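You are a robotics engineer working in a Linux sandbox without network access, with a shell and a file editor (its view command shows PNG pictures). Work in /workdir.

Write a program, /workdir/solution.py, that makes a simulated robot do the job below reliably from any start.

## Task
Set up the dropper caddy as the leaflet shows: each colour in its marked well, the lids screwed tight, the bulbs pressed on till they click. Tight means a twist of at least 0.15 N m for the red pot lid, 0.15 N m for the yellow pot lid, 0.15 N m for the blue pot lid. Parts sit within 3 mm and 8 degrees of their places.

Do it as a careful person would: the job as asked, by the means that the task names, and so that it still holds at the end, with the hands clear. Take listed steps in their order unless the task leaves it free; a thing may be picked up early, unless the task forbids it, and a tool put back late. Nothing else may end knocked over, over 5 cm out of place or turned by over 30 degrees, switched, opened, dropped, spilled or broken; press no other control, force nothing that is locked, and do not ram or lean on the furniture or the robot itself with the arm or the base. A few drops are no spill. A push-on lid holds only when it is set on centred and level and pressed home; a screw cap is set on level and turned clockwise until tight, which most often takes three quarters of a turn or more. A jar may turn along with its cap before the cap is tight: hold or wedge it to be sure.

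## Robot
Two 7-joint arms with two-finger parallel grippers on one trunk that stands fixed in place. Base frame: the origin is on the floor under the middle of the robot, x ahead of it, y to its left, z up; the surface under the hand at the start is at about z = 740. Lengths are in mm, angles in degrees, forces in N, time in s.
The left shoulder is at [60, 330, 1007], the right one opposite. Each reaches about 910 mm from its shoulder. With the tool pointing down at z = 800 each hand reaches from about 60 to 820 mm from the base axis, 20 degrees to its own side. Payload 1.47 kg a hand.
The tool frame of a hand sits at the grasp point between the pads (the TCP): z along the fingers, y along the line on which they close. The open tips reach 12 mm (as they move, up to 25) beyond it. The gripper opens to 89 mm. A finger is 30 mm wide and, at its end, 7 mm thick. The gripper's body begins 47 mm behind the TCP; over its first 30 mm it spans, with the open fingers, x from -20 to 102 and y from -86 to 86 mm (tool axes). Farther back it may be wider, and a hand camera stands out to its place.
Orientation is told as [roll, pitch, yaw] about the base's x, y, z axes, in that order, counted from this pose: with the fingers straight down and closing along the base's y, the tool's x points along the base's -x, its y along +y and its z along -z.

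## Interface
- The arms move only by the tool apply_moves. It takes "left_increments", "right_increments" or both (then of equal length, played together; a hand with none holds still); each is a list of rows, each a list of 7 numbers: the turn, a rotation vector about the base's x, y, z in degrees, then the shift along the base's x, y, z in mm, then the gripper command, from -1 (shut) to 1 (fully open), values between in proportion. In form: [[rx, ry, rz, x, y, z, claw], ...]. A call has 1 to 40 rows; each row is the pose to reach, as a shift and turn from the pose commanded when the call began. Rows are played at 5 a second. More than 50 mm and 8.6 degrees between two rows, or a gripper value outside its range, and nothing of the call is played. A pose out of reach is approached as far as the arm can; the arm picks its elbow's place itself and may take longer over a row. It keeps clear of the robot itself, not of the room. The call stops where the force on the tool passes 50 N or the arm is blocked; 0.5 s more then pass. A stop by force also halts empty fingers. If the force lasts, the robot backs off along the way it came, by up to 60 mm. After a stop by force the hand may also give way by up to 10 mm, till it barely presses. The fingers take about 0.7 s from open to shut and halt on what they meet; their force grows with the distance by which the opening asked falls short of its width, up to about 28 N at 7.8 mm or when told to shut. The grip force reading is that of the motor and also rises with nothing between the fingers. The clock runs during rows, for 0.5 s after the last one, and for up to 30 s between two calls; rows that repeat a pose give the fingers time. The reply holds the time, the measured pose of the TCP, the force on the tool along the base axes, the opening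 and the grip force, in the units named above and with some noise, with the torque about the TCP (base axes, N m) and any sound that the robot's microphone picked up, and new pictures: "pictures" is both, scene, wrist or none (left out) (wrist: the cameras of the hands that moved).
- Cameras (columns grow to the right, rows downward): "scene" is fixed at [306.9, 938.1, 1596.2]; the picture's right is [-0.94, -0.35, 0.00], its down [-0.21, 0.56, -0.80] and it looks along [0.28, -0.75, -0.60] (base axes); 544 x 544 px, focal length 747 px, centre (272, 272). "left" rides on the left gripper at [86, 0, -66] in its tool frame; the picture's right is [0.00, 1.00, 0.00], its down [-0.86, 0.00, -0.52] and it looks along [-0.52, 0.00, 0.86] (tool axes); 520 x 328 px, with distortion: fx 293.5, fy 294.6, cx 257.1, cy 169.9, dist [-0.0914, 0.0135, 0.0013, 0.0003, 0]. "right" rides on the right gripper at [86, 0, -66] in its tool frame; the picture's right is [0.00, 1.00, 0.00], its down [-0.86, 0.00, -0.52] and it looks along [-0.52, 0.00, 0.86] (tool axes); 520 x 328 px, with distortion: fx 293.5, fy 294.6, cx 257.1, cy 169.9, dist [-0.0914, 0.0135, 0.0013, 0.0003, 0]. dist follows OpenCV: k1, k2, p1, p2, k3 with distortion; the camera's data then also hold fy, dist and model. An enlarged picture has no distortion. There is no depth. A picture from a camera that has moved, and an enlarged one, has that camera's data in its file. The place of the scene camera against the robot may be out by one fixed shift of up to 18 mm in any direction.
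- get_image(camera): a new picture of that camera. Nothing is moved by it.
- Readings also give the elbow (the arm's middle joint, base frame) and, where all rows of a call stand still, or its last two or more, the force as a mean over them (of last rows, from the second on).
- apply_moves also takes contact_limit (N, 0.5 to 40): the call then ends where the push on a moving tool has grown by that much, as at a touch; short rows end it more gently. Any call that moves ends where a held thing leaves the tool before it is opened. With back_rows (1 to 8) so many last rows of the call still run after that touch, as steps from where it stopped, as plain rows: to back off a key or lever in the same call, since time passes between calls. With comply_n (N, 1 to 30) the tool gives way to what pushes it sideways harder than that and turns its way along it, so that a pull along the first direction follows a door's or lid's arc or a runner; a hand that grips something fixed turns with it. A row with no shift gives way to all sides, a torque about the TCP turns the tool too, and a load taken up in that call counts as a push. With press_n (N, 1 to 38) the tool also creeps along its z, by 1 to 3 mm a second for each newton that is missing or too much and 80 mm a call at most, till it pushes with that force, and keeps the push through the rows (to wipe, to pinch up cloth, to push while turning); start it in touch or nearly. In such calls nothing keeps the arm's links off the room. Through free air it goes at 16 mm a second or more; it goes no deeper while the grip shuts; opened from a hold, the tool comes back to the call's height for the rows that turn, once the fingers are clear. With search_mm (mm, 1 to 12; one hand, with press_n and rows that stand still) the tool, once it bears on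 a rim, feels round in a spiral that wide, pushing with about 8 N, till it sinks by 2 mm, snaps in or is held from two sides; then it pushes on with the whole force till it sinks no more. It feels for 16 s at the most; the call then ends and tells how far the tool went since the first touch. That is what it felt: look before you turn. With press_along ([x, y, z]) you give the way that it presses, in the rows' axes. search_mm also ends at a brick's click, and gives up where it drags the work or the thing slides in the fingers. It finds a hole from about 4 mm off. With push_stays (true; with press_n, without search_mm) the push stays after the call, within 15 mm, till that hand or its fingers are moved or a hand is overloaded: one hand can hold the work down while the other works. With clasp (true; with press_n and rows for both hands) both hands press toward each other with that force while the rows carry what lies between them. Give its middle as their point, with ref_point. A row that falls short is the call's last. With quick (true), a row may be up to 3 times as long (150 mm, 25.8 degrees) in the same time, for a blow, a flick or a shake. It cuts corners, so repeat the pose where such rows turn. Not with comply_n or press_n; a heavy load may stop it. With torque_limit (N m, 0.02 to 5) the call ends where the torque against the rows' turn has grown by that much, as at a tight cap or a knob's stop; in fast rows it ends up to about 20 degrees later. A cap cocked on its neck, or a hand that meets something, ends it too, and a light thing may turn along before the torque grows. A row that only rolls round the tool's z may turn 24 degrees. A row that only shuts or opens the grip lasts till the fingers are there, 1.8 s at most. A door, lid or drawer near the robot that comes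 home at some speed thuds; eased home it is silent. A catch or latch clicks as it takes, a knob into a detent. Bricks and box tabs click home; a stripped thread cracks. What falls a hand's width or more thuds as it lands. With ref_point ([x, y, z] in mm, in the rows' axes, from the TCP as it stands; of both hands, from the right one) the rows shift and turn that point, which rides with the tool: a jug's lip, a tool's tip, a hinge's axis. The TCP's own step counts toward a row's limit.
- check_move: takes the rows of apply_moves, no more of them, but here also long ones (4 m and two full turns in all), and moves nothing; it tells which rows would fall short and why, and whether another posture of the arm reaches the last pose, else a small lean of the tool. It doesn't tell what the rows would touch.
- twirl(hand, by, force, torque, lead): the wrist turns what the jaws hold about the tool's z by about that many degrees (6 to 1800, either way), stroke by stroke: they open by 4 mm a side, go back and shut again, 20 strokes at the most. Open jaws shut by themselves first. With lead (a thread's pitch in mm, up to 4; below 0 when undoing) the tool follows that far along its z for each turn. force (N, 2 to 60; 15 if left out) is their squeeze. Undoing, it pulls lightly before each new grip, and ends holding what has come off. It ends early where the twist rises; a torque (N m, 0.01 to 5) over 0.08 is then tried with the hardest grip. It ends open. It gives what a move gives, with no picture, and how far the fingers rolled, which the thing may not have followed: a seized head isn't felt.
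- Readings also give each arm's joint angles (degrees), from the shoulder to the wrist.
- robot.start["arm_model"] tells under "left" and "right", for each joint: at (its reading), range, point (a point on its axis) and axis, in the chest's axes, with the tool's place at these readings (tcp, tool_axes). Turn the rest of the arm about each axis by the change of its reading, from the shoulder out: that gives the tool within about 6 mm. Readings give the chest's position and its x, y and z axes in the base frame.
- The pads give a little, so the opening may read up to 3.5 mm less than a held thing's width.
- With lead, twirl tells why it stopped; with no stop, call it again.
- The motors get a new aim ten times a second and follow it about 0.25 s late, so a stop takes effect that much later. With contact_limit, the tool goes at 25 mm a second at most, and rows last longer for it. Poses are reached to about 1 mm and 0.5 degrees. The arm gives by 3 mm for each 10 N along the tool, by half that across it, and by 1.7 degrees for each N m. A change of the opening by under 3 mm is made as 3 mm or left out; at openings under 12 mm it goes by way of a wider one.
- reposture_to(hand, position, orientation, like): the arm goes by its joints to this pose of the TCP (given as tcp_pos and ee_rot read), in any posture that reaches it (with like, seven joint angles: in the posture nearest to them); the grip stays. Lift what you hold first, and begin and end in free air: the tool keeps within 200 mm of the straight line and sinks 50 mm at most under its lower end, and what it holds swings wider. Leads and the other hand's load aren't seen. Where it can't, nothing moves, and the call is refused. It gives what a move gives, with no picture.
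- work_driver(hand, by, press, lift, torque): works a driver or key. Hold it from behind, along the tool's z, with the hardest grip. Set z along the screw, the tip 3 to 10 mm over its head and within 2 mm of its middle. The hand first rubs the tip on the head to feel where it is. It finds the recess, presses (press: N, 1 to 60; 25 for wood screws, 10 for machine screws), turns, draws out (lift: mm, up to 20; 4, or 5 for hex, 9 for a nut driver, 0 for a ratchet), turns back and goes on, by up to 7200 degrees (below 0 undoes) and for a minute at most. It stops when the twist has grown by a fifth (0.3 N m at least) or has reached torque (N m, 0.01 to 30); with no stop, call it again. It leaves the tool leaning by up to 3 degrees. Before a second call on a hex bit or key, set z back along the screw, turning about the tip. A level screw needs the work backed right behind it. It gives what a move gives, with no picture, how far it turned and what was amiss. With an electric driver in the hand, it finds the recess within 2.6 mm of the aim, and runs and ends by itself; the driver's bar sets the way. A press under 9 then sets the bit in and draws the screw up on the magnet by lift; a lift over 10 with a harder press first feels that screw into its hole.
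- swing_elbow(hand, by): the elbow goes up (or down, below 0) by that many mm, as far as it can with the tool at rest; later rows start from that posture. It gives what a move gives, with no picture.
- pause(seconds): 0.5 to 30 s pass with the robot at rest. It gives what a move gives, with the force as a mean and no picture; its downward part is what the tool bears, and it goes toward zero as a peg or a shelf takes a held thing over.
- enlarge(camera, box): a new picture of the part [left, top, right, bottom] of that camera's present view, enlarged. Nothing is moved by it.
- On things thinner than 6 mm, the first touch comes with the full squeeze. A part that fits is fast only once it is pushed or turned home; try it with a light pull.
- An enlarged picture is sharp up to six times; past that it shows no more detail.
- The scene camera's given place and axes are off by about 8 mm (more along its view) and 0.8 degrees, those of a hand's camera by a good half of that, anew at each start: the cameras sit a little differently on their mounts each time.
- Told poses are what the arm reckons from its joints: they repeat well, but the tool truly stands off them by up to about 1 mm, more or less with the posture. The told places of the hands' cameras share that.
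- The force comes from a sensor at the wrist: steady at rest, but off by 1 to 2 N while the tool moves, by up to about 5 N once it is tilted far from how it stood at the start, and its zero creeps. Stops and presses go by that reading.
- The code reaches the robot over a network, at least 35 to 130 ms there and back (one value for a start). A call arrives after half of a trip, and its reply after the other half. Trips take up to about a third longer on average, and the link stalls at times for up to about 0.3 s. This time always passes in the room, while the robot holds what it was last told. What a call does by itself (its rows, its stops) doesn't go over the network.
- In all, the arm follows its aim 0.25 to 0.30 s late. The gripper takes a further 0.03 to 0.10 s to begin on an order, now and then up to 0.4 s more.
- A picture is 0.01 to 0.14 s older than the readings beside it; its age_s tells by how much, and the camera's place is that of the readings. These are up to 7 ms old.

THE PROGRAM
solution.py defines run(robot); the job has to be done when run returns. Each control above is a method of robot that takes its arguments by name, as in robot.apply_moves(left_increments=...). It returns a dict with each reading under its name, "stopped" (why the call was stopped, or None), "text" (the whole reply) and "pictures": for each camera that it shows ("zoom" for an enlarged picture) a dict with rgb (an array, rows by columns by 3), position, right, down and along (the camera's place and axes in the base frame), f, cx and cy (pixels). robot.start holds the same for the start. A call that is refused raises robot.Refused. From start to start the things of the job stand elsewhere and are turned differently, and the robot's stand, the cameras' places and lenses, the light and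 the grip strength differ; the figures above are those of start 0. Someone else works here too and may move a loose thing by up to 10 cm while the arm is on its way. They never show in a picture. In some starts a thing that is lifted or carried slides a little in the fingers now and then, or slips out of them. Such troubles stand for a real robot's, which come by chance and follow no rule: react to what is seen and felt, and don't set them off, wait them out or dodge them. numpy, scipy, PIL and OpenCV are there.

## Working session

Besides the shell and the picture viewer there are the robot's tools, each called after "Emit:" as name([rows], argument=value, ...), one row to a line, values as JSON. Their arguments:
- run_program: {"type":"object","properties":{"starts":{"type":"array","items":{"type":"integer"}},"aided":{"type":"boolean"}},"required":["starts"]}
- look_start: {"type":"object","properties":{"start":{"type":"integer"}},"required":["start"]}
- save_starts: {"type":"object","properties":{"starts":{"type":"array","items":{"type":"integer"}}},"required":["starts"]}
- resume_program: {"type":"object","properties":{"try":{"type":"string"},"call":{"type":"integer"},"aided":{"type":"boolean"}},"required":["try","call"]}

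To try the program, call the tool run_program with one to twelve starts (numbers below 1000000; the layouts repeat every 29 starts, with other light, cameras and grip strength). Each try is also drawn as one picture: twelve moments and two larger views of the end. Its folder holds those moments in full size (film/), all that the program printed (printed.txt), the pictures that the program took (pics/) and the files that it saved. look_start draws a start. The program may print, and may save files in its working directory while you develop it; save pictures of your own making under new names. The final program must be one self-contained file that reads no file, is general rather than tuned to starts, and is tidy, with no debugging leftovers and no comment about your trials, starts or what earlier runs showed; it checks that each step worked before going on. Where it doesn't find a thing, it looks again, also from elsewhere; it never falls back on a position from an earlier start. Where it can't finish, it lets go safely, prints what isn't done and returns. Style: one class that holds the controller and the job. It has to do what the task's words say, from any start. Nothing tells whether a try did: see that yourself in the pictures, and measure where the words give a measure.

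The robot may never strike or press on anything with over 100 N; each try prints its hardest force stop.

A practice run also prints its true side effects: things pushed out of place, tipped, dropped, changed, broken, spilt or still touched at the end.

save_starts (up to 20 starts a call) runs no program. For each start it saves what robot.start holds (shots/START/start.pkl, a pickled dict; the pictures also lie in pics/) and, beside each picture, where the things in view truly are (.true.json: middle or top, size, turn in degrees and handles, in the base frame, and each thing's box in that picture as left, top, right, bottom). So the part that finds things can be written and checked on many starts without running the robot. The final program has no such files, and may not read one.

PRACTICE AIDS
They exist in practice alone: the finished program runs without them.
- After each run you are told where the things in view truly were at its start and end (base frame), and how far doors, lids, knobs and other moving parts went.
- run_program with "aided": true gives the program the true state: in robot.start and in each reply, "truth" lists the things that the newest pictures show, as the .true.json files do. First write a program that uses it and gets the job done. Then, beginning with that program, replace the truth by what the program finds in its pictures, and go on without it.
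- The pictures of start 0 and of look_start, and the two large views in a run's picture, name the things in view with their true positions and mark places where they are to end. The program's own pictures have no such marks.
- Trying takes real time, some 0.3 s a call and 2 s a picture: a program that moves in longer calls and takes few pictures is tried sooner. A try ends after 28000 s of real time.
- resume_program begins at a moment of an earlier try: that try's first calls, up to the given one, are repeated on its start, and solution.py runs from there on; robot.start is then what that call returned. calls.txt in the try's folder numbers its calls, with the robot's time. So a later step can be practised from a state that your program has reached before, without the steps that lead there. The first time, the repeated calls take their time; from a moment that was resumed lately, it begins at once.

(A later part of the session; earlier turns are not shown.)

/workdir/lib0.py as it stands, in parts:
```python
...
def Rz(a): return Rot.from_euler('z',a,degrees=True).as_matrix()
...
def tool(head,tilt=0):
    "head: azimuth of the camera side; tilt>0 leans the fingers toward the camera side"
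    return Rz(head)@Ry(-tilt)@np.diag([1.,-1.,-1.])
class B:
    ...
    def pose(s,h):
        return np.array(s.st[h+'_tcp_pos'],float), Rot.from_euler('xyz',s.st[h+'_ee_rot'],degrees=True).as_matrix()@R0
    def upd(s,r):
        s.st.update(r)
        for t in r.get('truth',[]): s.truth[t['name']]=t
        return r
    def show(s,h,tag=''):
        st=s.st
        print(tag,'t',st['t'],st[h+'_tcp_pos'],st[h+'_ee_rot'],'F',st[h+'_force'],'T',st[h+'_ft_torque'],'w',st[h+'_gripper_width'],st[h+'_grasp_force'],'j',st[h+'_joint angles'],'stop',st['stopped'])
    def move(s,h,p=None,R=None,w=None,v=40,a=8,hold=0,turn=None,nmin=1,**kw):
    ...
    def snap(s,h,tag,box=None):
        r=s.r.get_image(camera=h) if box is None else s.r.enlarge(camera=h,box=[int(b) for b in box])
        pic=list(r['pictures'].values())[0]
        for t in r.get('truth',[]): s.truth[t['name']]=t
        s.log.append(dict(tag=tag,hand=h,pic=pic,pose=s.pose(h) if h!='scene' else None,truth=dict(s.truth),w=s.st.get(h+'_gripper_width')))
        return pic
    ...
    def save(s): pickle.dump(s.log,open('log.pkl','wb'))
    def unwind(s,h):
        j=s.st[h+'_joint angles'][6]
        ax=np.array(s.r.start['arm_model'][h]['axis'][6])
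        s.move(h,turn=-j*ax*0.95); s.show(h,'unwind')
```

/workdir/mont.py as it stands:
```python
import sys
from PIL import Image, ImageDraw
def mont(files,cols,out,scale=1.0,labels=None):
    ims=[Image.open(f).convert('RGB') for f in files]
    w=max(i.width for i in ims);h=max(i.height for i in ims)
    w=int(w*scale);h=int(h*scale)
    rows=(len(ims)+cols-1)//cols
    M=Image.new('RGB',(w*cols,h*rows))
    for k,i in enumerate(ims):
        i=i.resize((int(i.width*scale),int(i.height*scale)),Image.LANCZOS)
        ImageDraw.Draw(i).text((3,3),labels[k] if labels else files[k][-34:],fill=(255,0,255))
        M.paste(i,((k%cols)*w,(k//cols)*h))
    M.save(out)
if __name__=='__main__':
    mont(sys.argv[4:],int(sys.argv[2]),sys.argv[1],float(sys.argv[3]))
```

View /workdir/v/a.png

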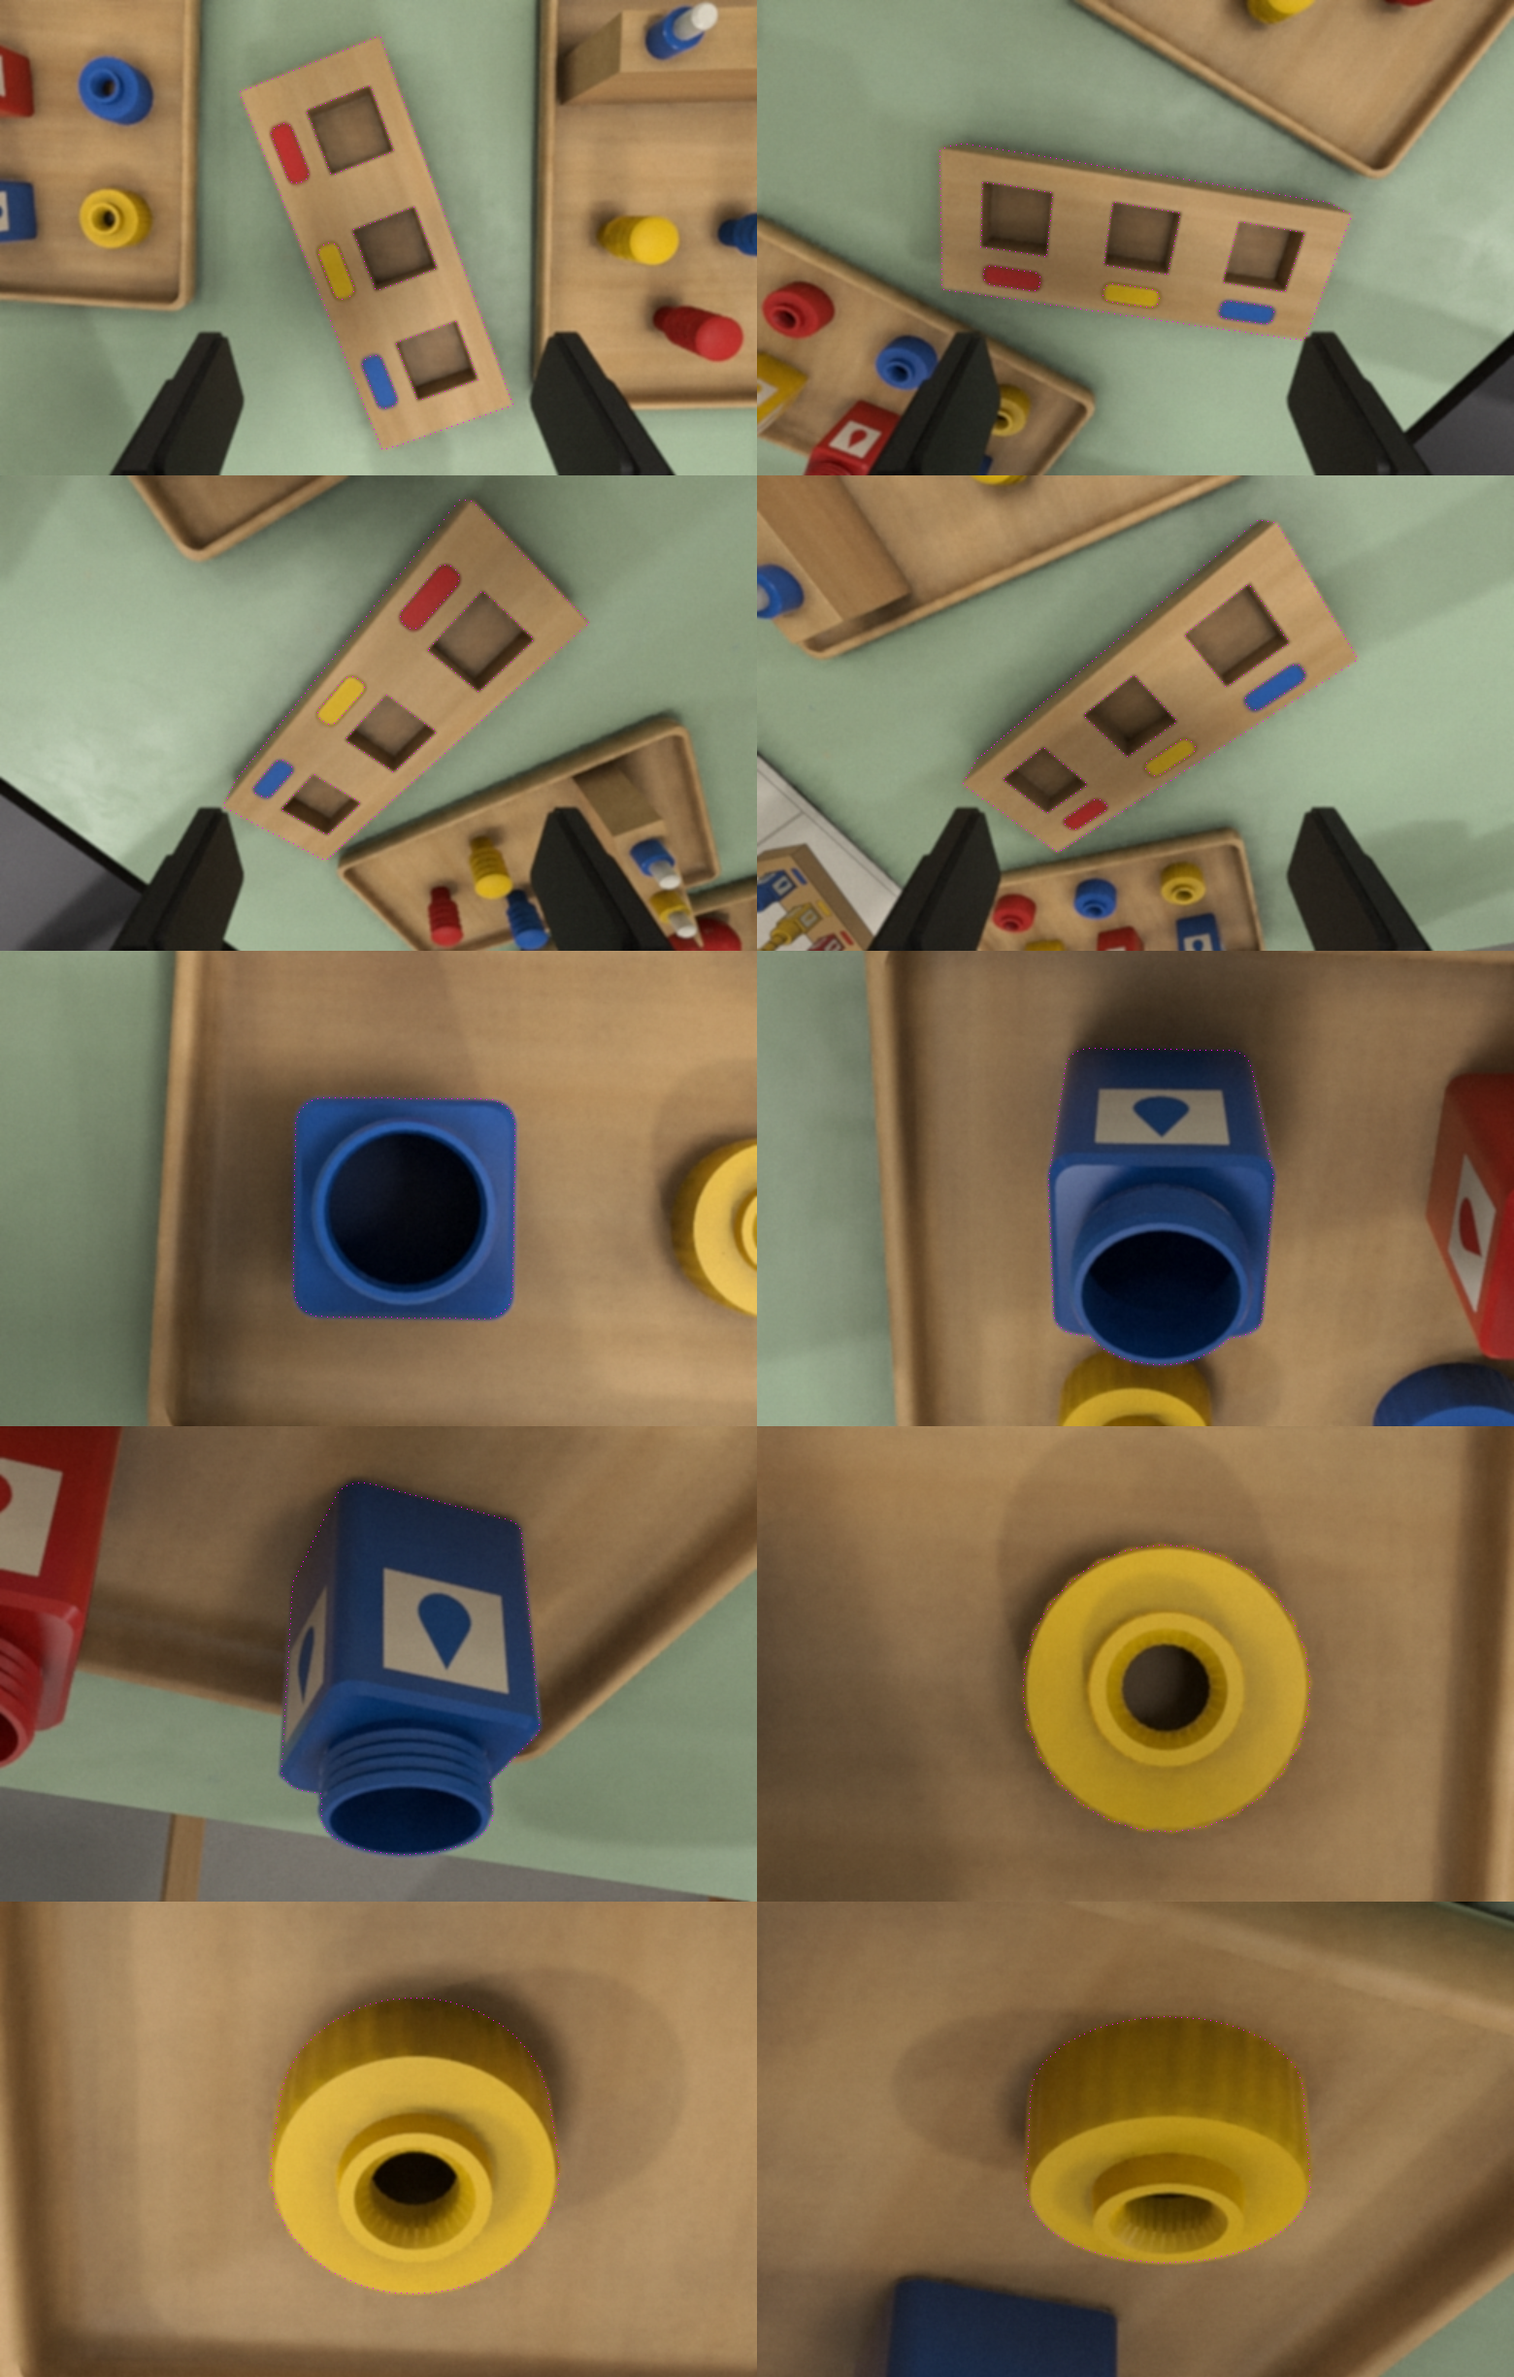

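```bash
cd /workdir; cat > e2.py <<'EOF'
def ext(w): return 12+np.sqrt(55**2-(w/2-9)**2)-42.04
def run(robot):
    b=B(robot); T=b.truth; h='left'
    b.unwind('left'); b.unwind('right')
    b.move('right',[380,-450,1050])
    c=np.array([493.3,102.3,772]); yaw=-159.85
    g=c+Rz(yaw)@[42.7,10.2,0]
    b.move(h,g+[0,0,70],tool(yaw+90),w=58,hold=2); b.show(h,'above')
    b.move(h,g+[0,0,ext(40)-12],v=15,contact_limit=8); b.show(h,'down')
    b.move(h,w=0,hold=3); b.show(h,'grip')
    for k in range(4):
        b.move(h,b.cmd[h][0]+[-15,-8,0],v=5); b.show(h,'slide')
    b.move(h,w=55,hold=3); b.show(h,'open')
    b.move(h,b.cmd[h][0]+[0,0,130],w=70); b.snap(h,'base',[0,0,520,328]); print(T['dropper caddy base'])
    c=c+[-60,-32,0]
    well=c+Rz(yaw)@[85.5,10.2,0]
    p=np.array([523.75,383.15,745])
    b.move(h,p+[0,0,140],tool(-1.4),w=70,hold=2); b.show(h,'above pot'); b.snap(h,'pot',[0,0,520,328])
    b.move(h,p+[0,0,30+ext(44)],v=20,hold=1); b.show(h,'down')
    b.move(h,w=0,hold=3); b.show(h,'grip')
    b.move(h,p+[0,0,140],v=20,hold=2); b.show(h,'lift'); b.snap(h,'held pot',[0,0,520,328])
    R=tool(yaw+180)
    b.move(h,well+[0,0,30+ext(44)+50],R,hold=1); b.show(h,'over well')
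    b.move(h,well+[0,0,30+ext(44)+8],R,v=15,hold=2); b.show(h,'over well'); b.snap(h,'held pot',[0,0,520,328])
    b.move(h,well+[0,0,30+ext(44)-35],R,v=4,contact_limit=5); b.show(h,'in well'); print(b.st['text'])
    b.move(h,w=66,hold=3); b.show(h,'open')
    b.move(h,b.cmd[h][0]+[0,0,80],hold=2); b.snap(h,'pot in',[0,0,520,328]); print(T['blue dye pot'])
    top=T['blue dye pot']['foot_top_z'][1]
    p=np.array([608,289,745.])
    b.move(h,p+[0,0,140],tool(0),w=66,hold=2); b.snap(h,'lid',[0,0,520,328])
    b.move(h,p+[0,0,3+ext(44)],v=20,hold=1); b.show(h,'down')
    b.move(h,w=0,hold=3); b.show(h,'grip')
    b.move(h,p+[0,0,140],v=20,hold=2); b.show(h,'lift'); b.snap(h,'held lid',[0,0,520,328])
    b.move(h,[well[0],well[1],top+40+ext(44)],tool(0),hold=1)
    b.move(h,[well[0],well[1],top+8+ext(44)],tool(0),v=15,hold=2); b.snap(h,'held lid',[0,0,520,328]); b.show(h,'over')
    b.move(h,[well[0],well[1],top-15+ext(44)],v=2,contact_limit=4); b.show(h,'on'); b.snap(h,'held lid',[0,0,520,328]); print(T['blue pot lid'])
    r=b.upd(robot.twirl(hand=h,by=720,force=15,torque=0.25,lead=3)); print(r['text']); b.cmd[h]=b.pose(h)
    b.move(h,b.cmd[h][0]+[0,0,80],w=66,hold=2); b.snap(h,'lid on',[0,0,520,328]); print(T['blue pot lid'],T['dropper caddy base'])
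    b.save()
EOF
cat lib0.py e2.py > solution.py
```

```text
(no output)
```

Emit:
run_program(starts=[3], aided=true)

```text
start 3: the program ran to its end; ended at 108 s after 40 calls; force stops 0; side effects: none; picture: runs/006_start3/film.png
truly, at the start (base frame, mm): dropper caddy base middle [494.0, 102.0, 756.0], turned -159.0 degrees; red dye pot middle [614.0, 377.0, 779.0], turned -90.0 degrees; red dropper stem middle [617.0, -174.0, 796.0], turned -89.0 degrees; yellow dye pot middle [704.0, 371.0, 779.0], turned -100.0 degrees; yellow dropper stem middle [616.0, -112.0, 796.0], turned -89.0 degrees; blue dye pot middle [524.0, 383.0, 779.0], turned -91.0 degrees; blue dropper stem middle [615.0, -50.0, 796.0], turned -89.0 degrees; red pot lid middle [698.0, 283.0, 756.0], turned -94.0 degrees; red dropper bulb middle [440.0, -116.0, 769.0], turned -89.0 degrees; yellow pot lid middle [518.0, 295.0, 756.0], turned -94.0 degrees; yellow dropper bulb middle [504.0, -70.0, 769.0], turned -89.0 degrees; blue pot lid middle [608.0, 289.0, 756.0], turned -94.0 degrees; blue dropper bulb middle [506.0, -160.0, 769.0], turned -89.0 degrees; dropper tray middle [530.0, -114.0, 777.0], turned -89.0 degrees; yellow dough bead middle [519.0, -313.0, 762.0], turned -82.0 degrees; pot tray middle [611.0, 334.0, 750.0], turned -94.0 degrees
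truly, at the end (base frame, mm): dropper caddy base middle [549.0, 89.0, 756.0], turned -161.0 degrees; red dye pot middle [614.0, 377.0, 779.0], turned -90.0 degrees; red dropper stem middle [617.0, -174.0, 796.0], turned -89.0 degrees; yellow dye pot middle [704.0, 371.0, 779.0], turned -100.0 degrees; yellow dropper stem middle [616.0, -112.0, 796.0], turned -89.0 degrees; blue dye pot middle [357.0, 32.0, 774.0], turned -66.0 degrees; blue dropper stem middle [615.0, -50.0, 796.0], turned -89.0 degrees; red pot lid middle [698.0, 283.0, 756.0], turned -94.0 degrees; red dropper bulb middle [440.0, -116.0, 769.0], turned -89.0 degrees; yellow pot lid middle [518.0, 295.0, 756.0], turned -94.0 degrees; yellow dropper bulb middle [504.0, -70.0, 769.0], turned -89.0 degrees; blue pot lid middle [357.0, 32.0, 810.0], turned -95.0 degrees; blue dropper bulb middle [506.0, -160.0, 769.0], turned -89.0 degrees; dropper tray middle [530.0, -114.0, 777.0], turned -89.0 degrees; blue dough bead middle [514.0, -396.0, 762.0], turned -129.0 degrees; yellow dough bead middle [519.0, -313.0, 762.0], turned -82.0 degrees
along as the tool got
open t 46.6 [357.3, 31.4, 793.7] [0.0, 0.1, -159.9] F [0.1, 0.1, 0.0] T [-0.02, 0.0, -0.01] w 66.0 0.1 j [45.4, 8.8, -0.2, 138.9, -0.1, 32.2, 65.3] stop None
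{'name': 'blue dye pot', 'centre': [357.0, 31.0, 774.0], 'size': [44.0, 44.0, 68.0], 'yaw': -70.0, 'tilt': 0, 'foot_top_z': [740.0, 808.0]}
down t 53.2 [608.1, 289.5, 770.9] [0.0, 0.0, -179.9] F [0.3, 0.1, 0.0] T [-0.02, 0.05, -0.01] w 66.0 0.1 j [17.6, 31.7, -14.4, 109.3, 11.6, 40.4, -3.4] stop None
grip t 55.0 [608.1, 289.4, 771.0] [0.0, 0.0, -179.9] F [0.3, 0.1, 0.0] T [-0.03, 0.04, 0.0] w 43.2 28.0 j [17.6, 31.7, -14.4, 109.3, 11.6, 40.4, -3.4] stop None
lift t 57.2 [608.4, 289.1, 884.6] [0.0, 0.0, -179.9] F [-0.2, 0.2, -0.1] T [-0.04, -0.02, -0.01] w 43.2 27.6 j [19.0, 20.6, -16.4, 105.1, 6.9, 55.2, -0.3] stop None
over t 61.8 [356.8, 31.4, 839.3] [-0.1, 0.0, -179.9] F [0.1, 0.2, 0.2] T [-0.04, 0.01, -0.01] w 43.2 27.8 j [42.7, 2.4, 2.5, 137.4, -0.3, 40.3, 45.5] stop None
on t 64.5 [357.1, 31.0, 825.3] [-0.1, 0.0, -179.9] F [0.3, -0.1, 0.7] T [0.03, 0.05, 0.01] w 43.2 28.1 j [42.6, 4.3, 2.6, 137.9, -0.5, 37.8, 45.7] stop stopped in row 10 (left hand): the force on the tool changed by as much as was asked; the commanded pose now lies on the row's line, as far along as the tool got
{'name': 'blue pot lid', 'centre': [357.0, 31.0, 810.0], 'size': [44.0, 44.0, 22.0], 'yaw': -94.0, 'tilt': 0, 'foot_top_z': [799.0, 821.0]}
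t: 106.8
left_tcp_pos: [357.4, 32.2, 825.9]
left_ee_rot: [-0.3, -0.2, -0.2]
left_force: [0.6, 0.2, 0.0]
left_mean force: [0.64, 0.31, -0.04]
left_ft_torque: [-0.05, 0.08, -0.01]
left_gripper_width: 64.4
left_grasp_force: 0.0
left_joint angles: [22.7, 4.3, 22.3, 138.3, -2.6, 37.4, -133.2]
left_elbow: [117.0, 284.1, 1296.1]
right_tcp_pos: [379.4, -450.6, 1049.7]
right_ee_rot: [-0.1, -0.2, -134.1]
right_force: [-0.3, 0.2, 0.3]
right_mean force: [0.01, 0.2, 0.22]
right_ft_torque: [-0.03, -0.03, 0.01]
right_gripper_width: 88.8
right_grasp_force: 0.1
right_joint angles: [13.5, -30.6, -26.5, 128.4, -13.4, 80.0, -53.2]
right_elbow: [-40.1, -378.0, 1283.0]
chest position: [0.0, -0.1, 1007.1]
chest axes: [[1.0, 0.0, 0.0], [0.0, 1.0, 0.0], [0.0, 0.0, 1.0]]
fingers rolled: 720.0
strokes: 5
{'name': 'blue pot lid', 'centre': [357.0, 32.0, 810.0], 'size': [44.0, 44.0, 22.0], 'yaw': -95.0, 'tilt': 0, 'foot_top_z': [799.0, 821.0]} {'name': 'dropper caddy base', 'centre': [549.0, 89.0, 756.0], 'size': [270.0, 100.0, 32.0], 'yaw': -161.0, 'tilt': 0, 'foot_top_z': [740.0, 772.0]}
```

```bash
cd /workdir; d=$(ls -d runs/* | tail -1); echo $d; cat $d/printed.txt | cut -c1-250 | grep -v '^right_\|^chest\|elbow' | head -48; python3 mont.py v/a.png 3 1 $d/pics/*zoom.png
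```

```text
runs/006_start3
unwind t 4.2 [381.0, 262.8, 1080.3] [0.2, -0.1, 136.3] F [0.0, 0.0, 0.2] T [0.01, -0.01, -0.01] w 88.8 0.1 j [32.7, -30.4, -15.5, 125.3, -7.7, 84.4, -23.7] stop None
unwind t 8.2 [383.6, -79.7, 1067.6] [-0.1, -0.2, -134.3] F [-0.2, 0.0, 0.1] T [0.0, -0.02, 0.01] w 88.8 0.1 j [29.0, -13.7, 7.6, 114.6, 1.9, 79.1, -9.7] stop None
above t 13.5 [456.7, 77.9, 841.8] [0.0, 0.1, 110.2] F [-0.2, 0.3, 0.1] T [-0.03, -0.03, 0.0] w 58.0 0.0 j [42.0, 10.3, -9.8, 126.8, 2.7, 42.9, -39.3] stop None
down t 16.5 [457.0, 77.8, 793.3] [0.0, 0.1, 110.2] F [0.1, 0.5, 1.1] T [0.0, 0.1, -0.02] w 58.0 0.5 j [43.8, 16.5, -11.3, 128.2, 5.6, 35.6, -41.4] stop stopped in row 4 (left hand): the force on the tool changed by as much as was asked; the commanded
grip t 18.8 [456.9, 76.9, 796.2] [0.0, 0.1, 110.2] F [-2.1, -0.2, 8.0] T [0.06, 0.08, -0.01] w 0.0 21.8 j [43.8, 16.2, -11.3, 128.1, 5.5, 36.0, -41.3] stop None
slide t 20.4 [447.2, 73.5, 795.9] [-0.2, 0.0, 110.3] F [0.5, -0.3, 2.1] T [0.01, 0.08, 0.0] w 0.0 15.0 j [44.8, 15.2, -11.2, 129.5, 4.7, 35.5, -39.4] stop stopped in row 4 (left hand): the held thing left the tool; the commanded pose is now the measu
slide t 21.8 [432.8, 65.6, 796.1] [-0.3, 0.0, 110.3] F [0.2, 0.1, 0.1] T [-0.02, 0.03, -0.01] w 0.0 14.8 j [46.1, 14.0, -10.6, 131.3, 4.0, 34.8, -37.1] stop None
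slide t 23.2 [417.7, 57.2, 796.1] [-0.3, 0.1, 110.3] F [0.7, 0.3, 0.1] T [-0.03, 0.1, -0.01] w 0.0 15.2 j [47.5, 12.9, -10.0, 132.9, 3.5, 34.3, -34.8] stop None
slide t 24.7 [403.0, 49.1, 796.5] [-0.3, 0.1, 110.3] F [0.2, -0.1, 0.2] T [0.02, 0.05, 0.0] w 0.0 14.7 j [48.8, 11.8, -9.3, 134.3, 3.0, 33.9, -32.4] stop None
open t 26.5 [403.1, 49.2, 796.6] [-0.3, 0.1, 110.4] F [0.2, -0.1, 0.1] T [0.0, 0.03, 0.0] w 54.9 0.1 j [48.8, 11.8, -9.3, 134.3, 3.0, 33.9, -32.4] stop None
{'name': 'dropper caddy base', 'centre': [549.0, 89.0, 756.0], 'size': [270.0, 100.0, 32.0], 'yaw': -161.0, 'tilt': 0, 'foot_top_z': [740.0, 772.0]}
above pot t 30.9 [524.8, 383.7, 885.4] [0.1, 0.0, 178.6] F [0.3, -0.1, 0.1] T [0.01, 0.05, -0.01] w 69.9 0.0 j [21.5, 6.2, -28.7, 124.7, 4.1, 50.0, -11.1] stop None
down t 33.1 [524.4, 383.1, 798.5] [0.2, 0.0, 178.5] F [0.5, -0.1, -0.1] T [0.01, 0.07, 0.0] w 69.9 0.0 j [22.3, 17.3, -28.9, 128.5, 14.0, 37.1, -18.2] stop None
grip t 34.9 [524.4, 383.0, 798.6] [0.2, 0.0, 178.5] F [0.5, -0.2, 0.2] T [0.04, 0.07, 0.0] w 43.9 28.0 j [22.3, 17.2, -28.9, 128.5, 14.0, 37.1, -18.2] stop None
lift t 37.0 [524.8, 382.8, 885.4] [0.2, 0.0, 178.5] F [0.5, 0.2, 0.0] T [-0.02, 0.08, -0.01] w 43.9 27.8 j [24.4, 6.3, -31.5, 124.7, 4.5, 50.0, -11.4] stop None
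over well t 39.9 [357.3, 30.6, 875.5] [0.0, 0.1, -159.9] F [0.3, 0.2, -0.4] T [-0.02, 0.05, 0.0] w 43.9 27.5 j [45.9, -1.7, -0.6, 135.1, -0.2, 46.5, 65.5] stop None
over well t 41.5 [357.2, 31.6, 833.2] [0.0, 0.1, -159.9] F [0.2, -0.1, -0.2] T [0.0, 0.03, 0.0] w 43.9 28.7 j [45.6, 3.2, -0.4, 137.7, -0.2, 39.1, 65.4] stop None
in well t 44.7 [357.3, 31.3, 793.7] [0.0, 0.1, -159.9] F [0.2, -0.2, 0.0] T [0.0, 0.03, -0.01] w 43.9 27.5 j [45.3, 8.8, -0.2, 138.9, -0.1, 32.2, 65.4] stop stopped in row 11 (left hand): the force on the tool changed by as much as was asked; the com
t: 44.7
left_tcp_pos: [357.3, 31.3, 793.7]
left_ee_rot: [0.0, 0.1, -159.9]
left_force: [0.2, -0.2, 0.0]
left_ft_torque: [0.0, 0.03, -0.01]
left_gripper_width: 43.9
left_grasp_force: 27.5
left_joint angles: [45.3, 8.8, -0.2, 138.9, -0.1, 32.2, 65.4]
left joints allow a turn about the tool's z of: [250.0, -110.0]
stopped in row 11 (left hand): the force on the tool changed by as much as was asked; the commanded pose now lies on the row's line, as far along as the tool got
open t 46.6 [357.3, 31.4, 793.7] [0.0, 0.1, -159.9] F [0.1, 0.1, 0.0] T [-0.02, 0.0, -0.01] w 66.0 0.1 j [45.4, 8.8, -0.2, 138.9, -0.1, 32.2, 65.3] stop None
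{'name': 'blue dye pot', 'centre': [357.0, 31.0, 774.0], 'size': [44.0, 44.0, 68.0], 'yaw': -70.0, 'tilt': 0, 'foot_top_z': [740.0, 808.0]}
down t 53.2 [608.1, 289.5, 770.9] [0.0, 0.0, -179.9] F [0.3, 0.1, 0.0] T [-0.02, 0.05, -0.01] w 66.0 0.1 j [17.6, 31.7, -14.4, 109.3, 11.6, 40.4, -3.4] stop None
grip t 55.0 [608.1, 289.4, 771.0] [0.0, 0.0, -179.9] F [0.3, 0.1, 0.0] T [-0.03, 0.04, 0.0] w 43.2 28.0 j [17.6, 31.7, -14.4, 109.3, 11.6, 40.4, -3.4] stop None
lift t 57.2 [608.4, 289.1, 884.6] [0.0, 0.0, -179.9] F [-0.2, 0.2, -0.1] T [-0.04, -0.02, -0.01] w 43.2 27.6 j [19.0, 20.6, -16.4, 105.1, 6.9, 55.2, -0.3] stop None
over t 61.8 [356.8, 31.4, 839.3] [-0.1, 0.0, -179.9] F [0.1, 0.2, 0.2] T [-0.04, 0.01, -0.01] w 43.2 27.8 j [42.7, 2.4, 2.5, 137.4, -0.3, 40.3, 45.5] stop None
on t 64.5 [357.1, 31.0, 825.3] [-0.1, 0.0, -179.9] F [0.3, -0.1, 0.7] T [0.03, 0.05, 0.01] w 43.2 28.1 j [42.6, 4.3, 2.6, 137.9, -0.5, 37.8, 45.7] stop stopped in row 10 (left hand): the force on the tool changed by as much as was asked; the commande
{'name': 'blue pot lid', 'centre': [357.0, 31.0, 810.0], 'size': [44.0, 44.0, 22.0], 'yaw': -94.0, 'tilt': 0, 'foot_top_z': [799.0, 821.0]}
t: 106.8
left_tcp_pos: [357.4, 32.2, 825.9]
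left_ee_rot: [-0.3, -0.2, -0.2]
left_force: [0.6, 0.2, 0.0]
left_mean force: [0.64, 0.31, -0.04]
left_ft_torque: [-0.05, 0.08, -0.01]
left_gripper_width: 64.4
left_grasp_force: 0.0
left_joint angles: [22.7, 4.3, 22.3, 138.3, -2.6, 37.4, -133.2]
fingers rolled: 720.0
strokes: 5
{'name': 'blue pot lid', 'centre': [357.0, 32.0, 810.0], 'size': [44.0, 44.0, 22.0], 'yaw': -95.0, 'tilt': 0, 'foot_top_z': [799.0, 821.0]} {'name': 'dropper caddy base', 'centre': [549.0, 89.0, 756.0], 'size': [270.0, 100.0, 32.0], 'yaw': -161.0, 't
```

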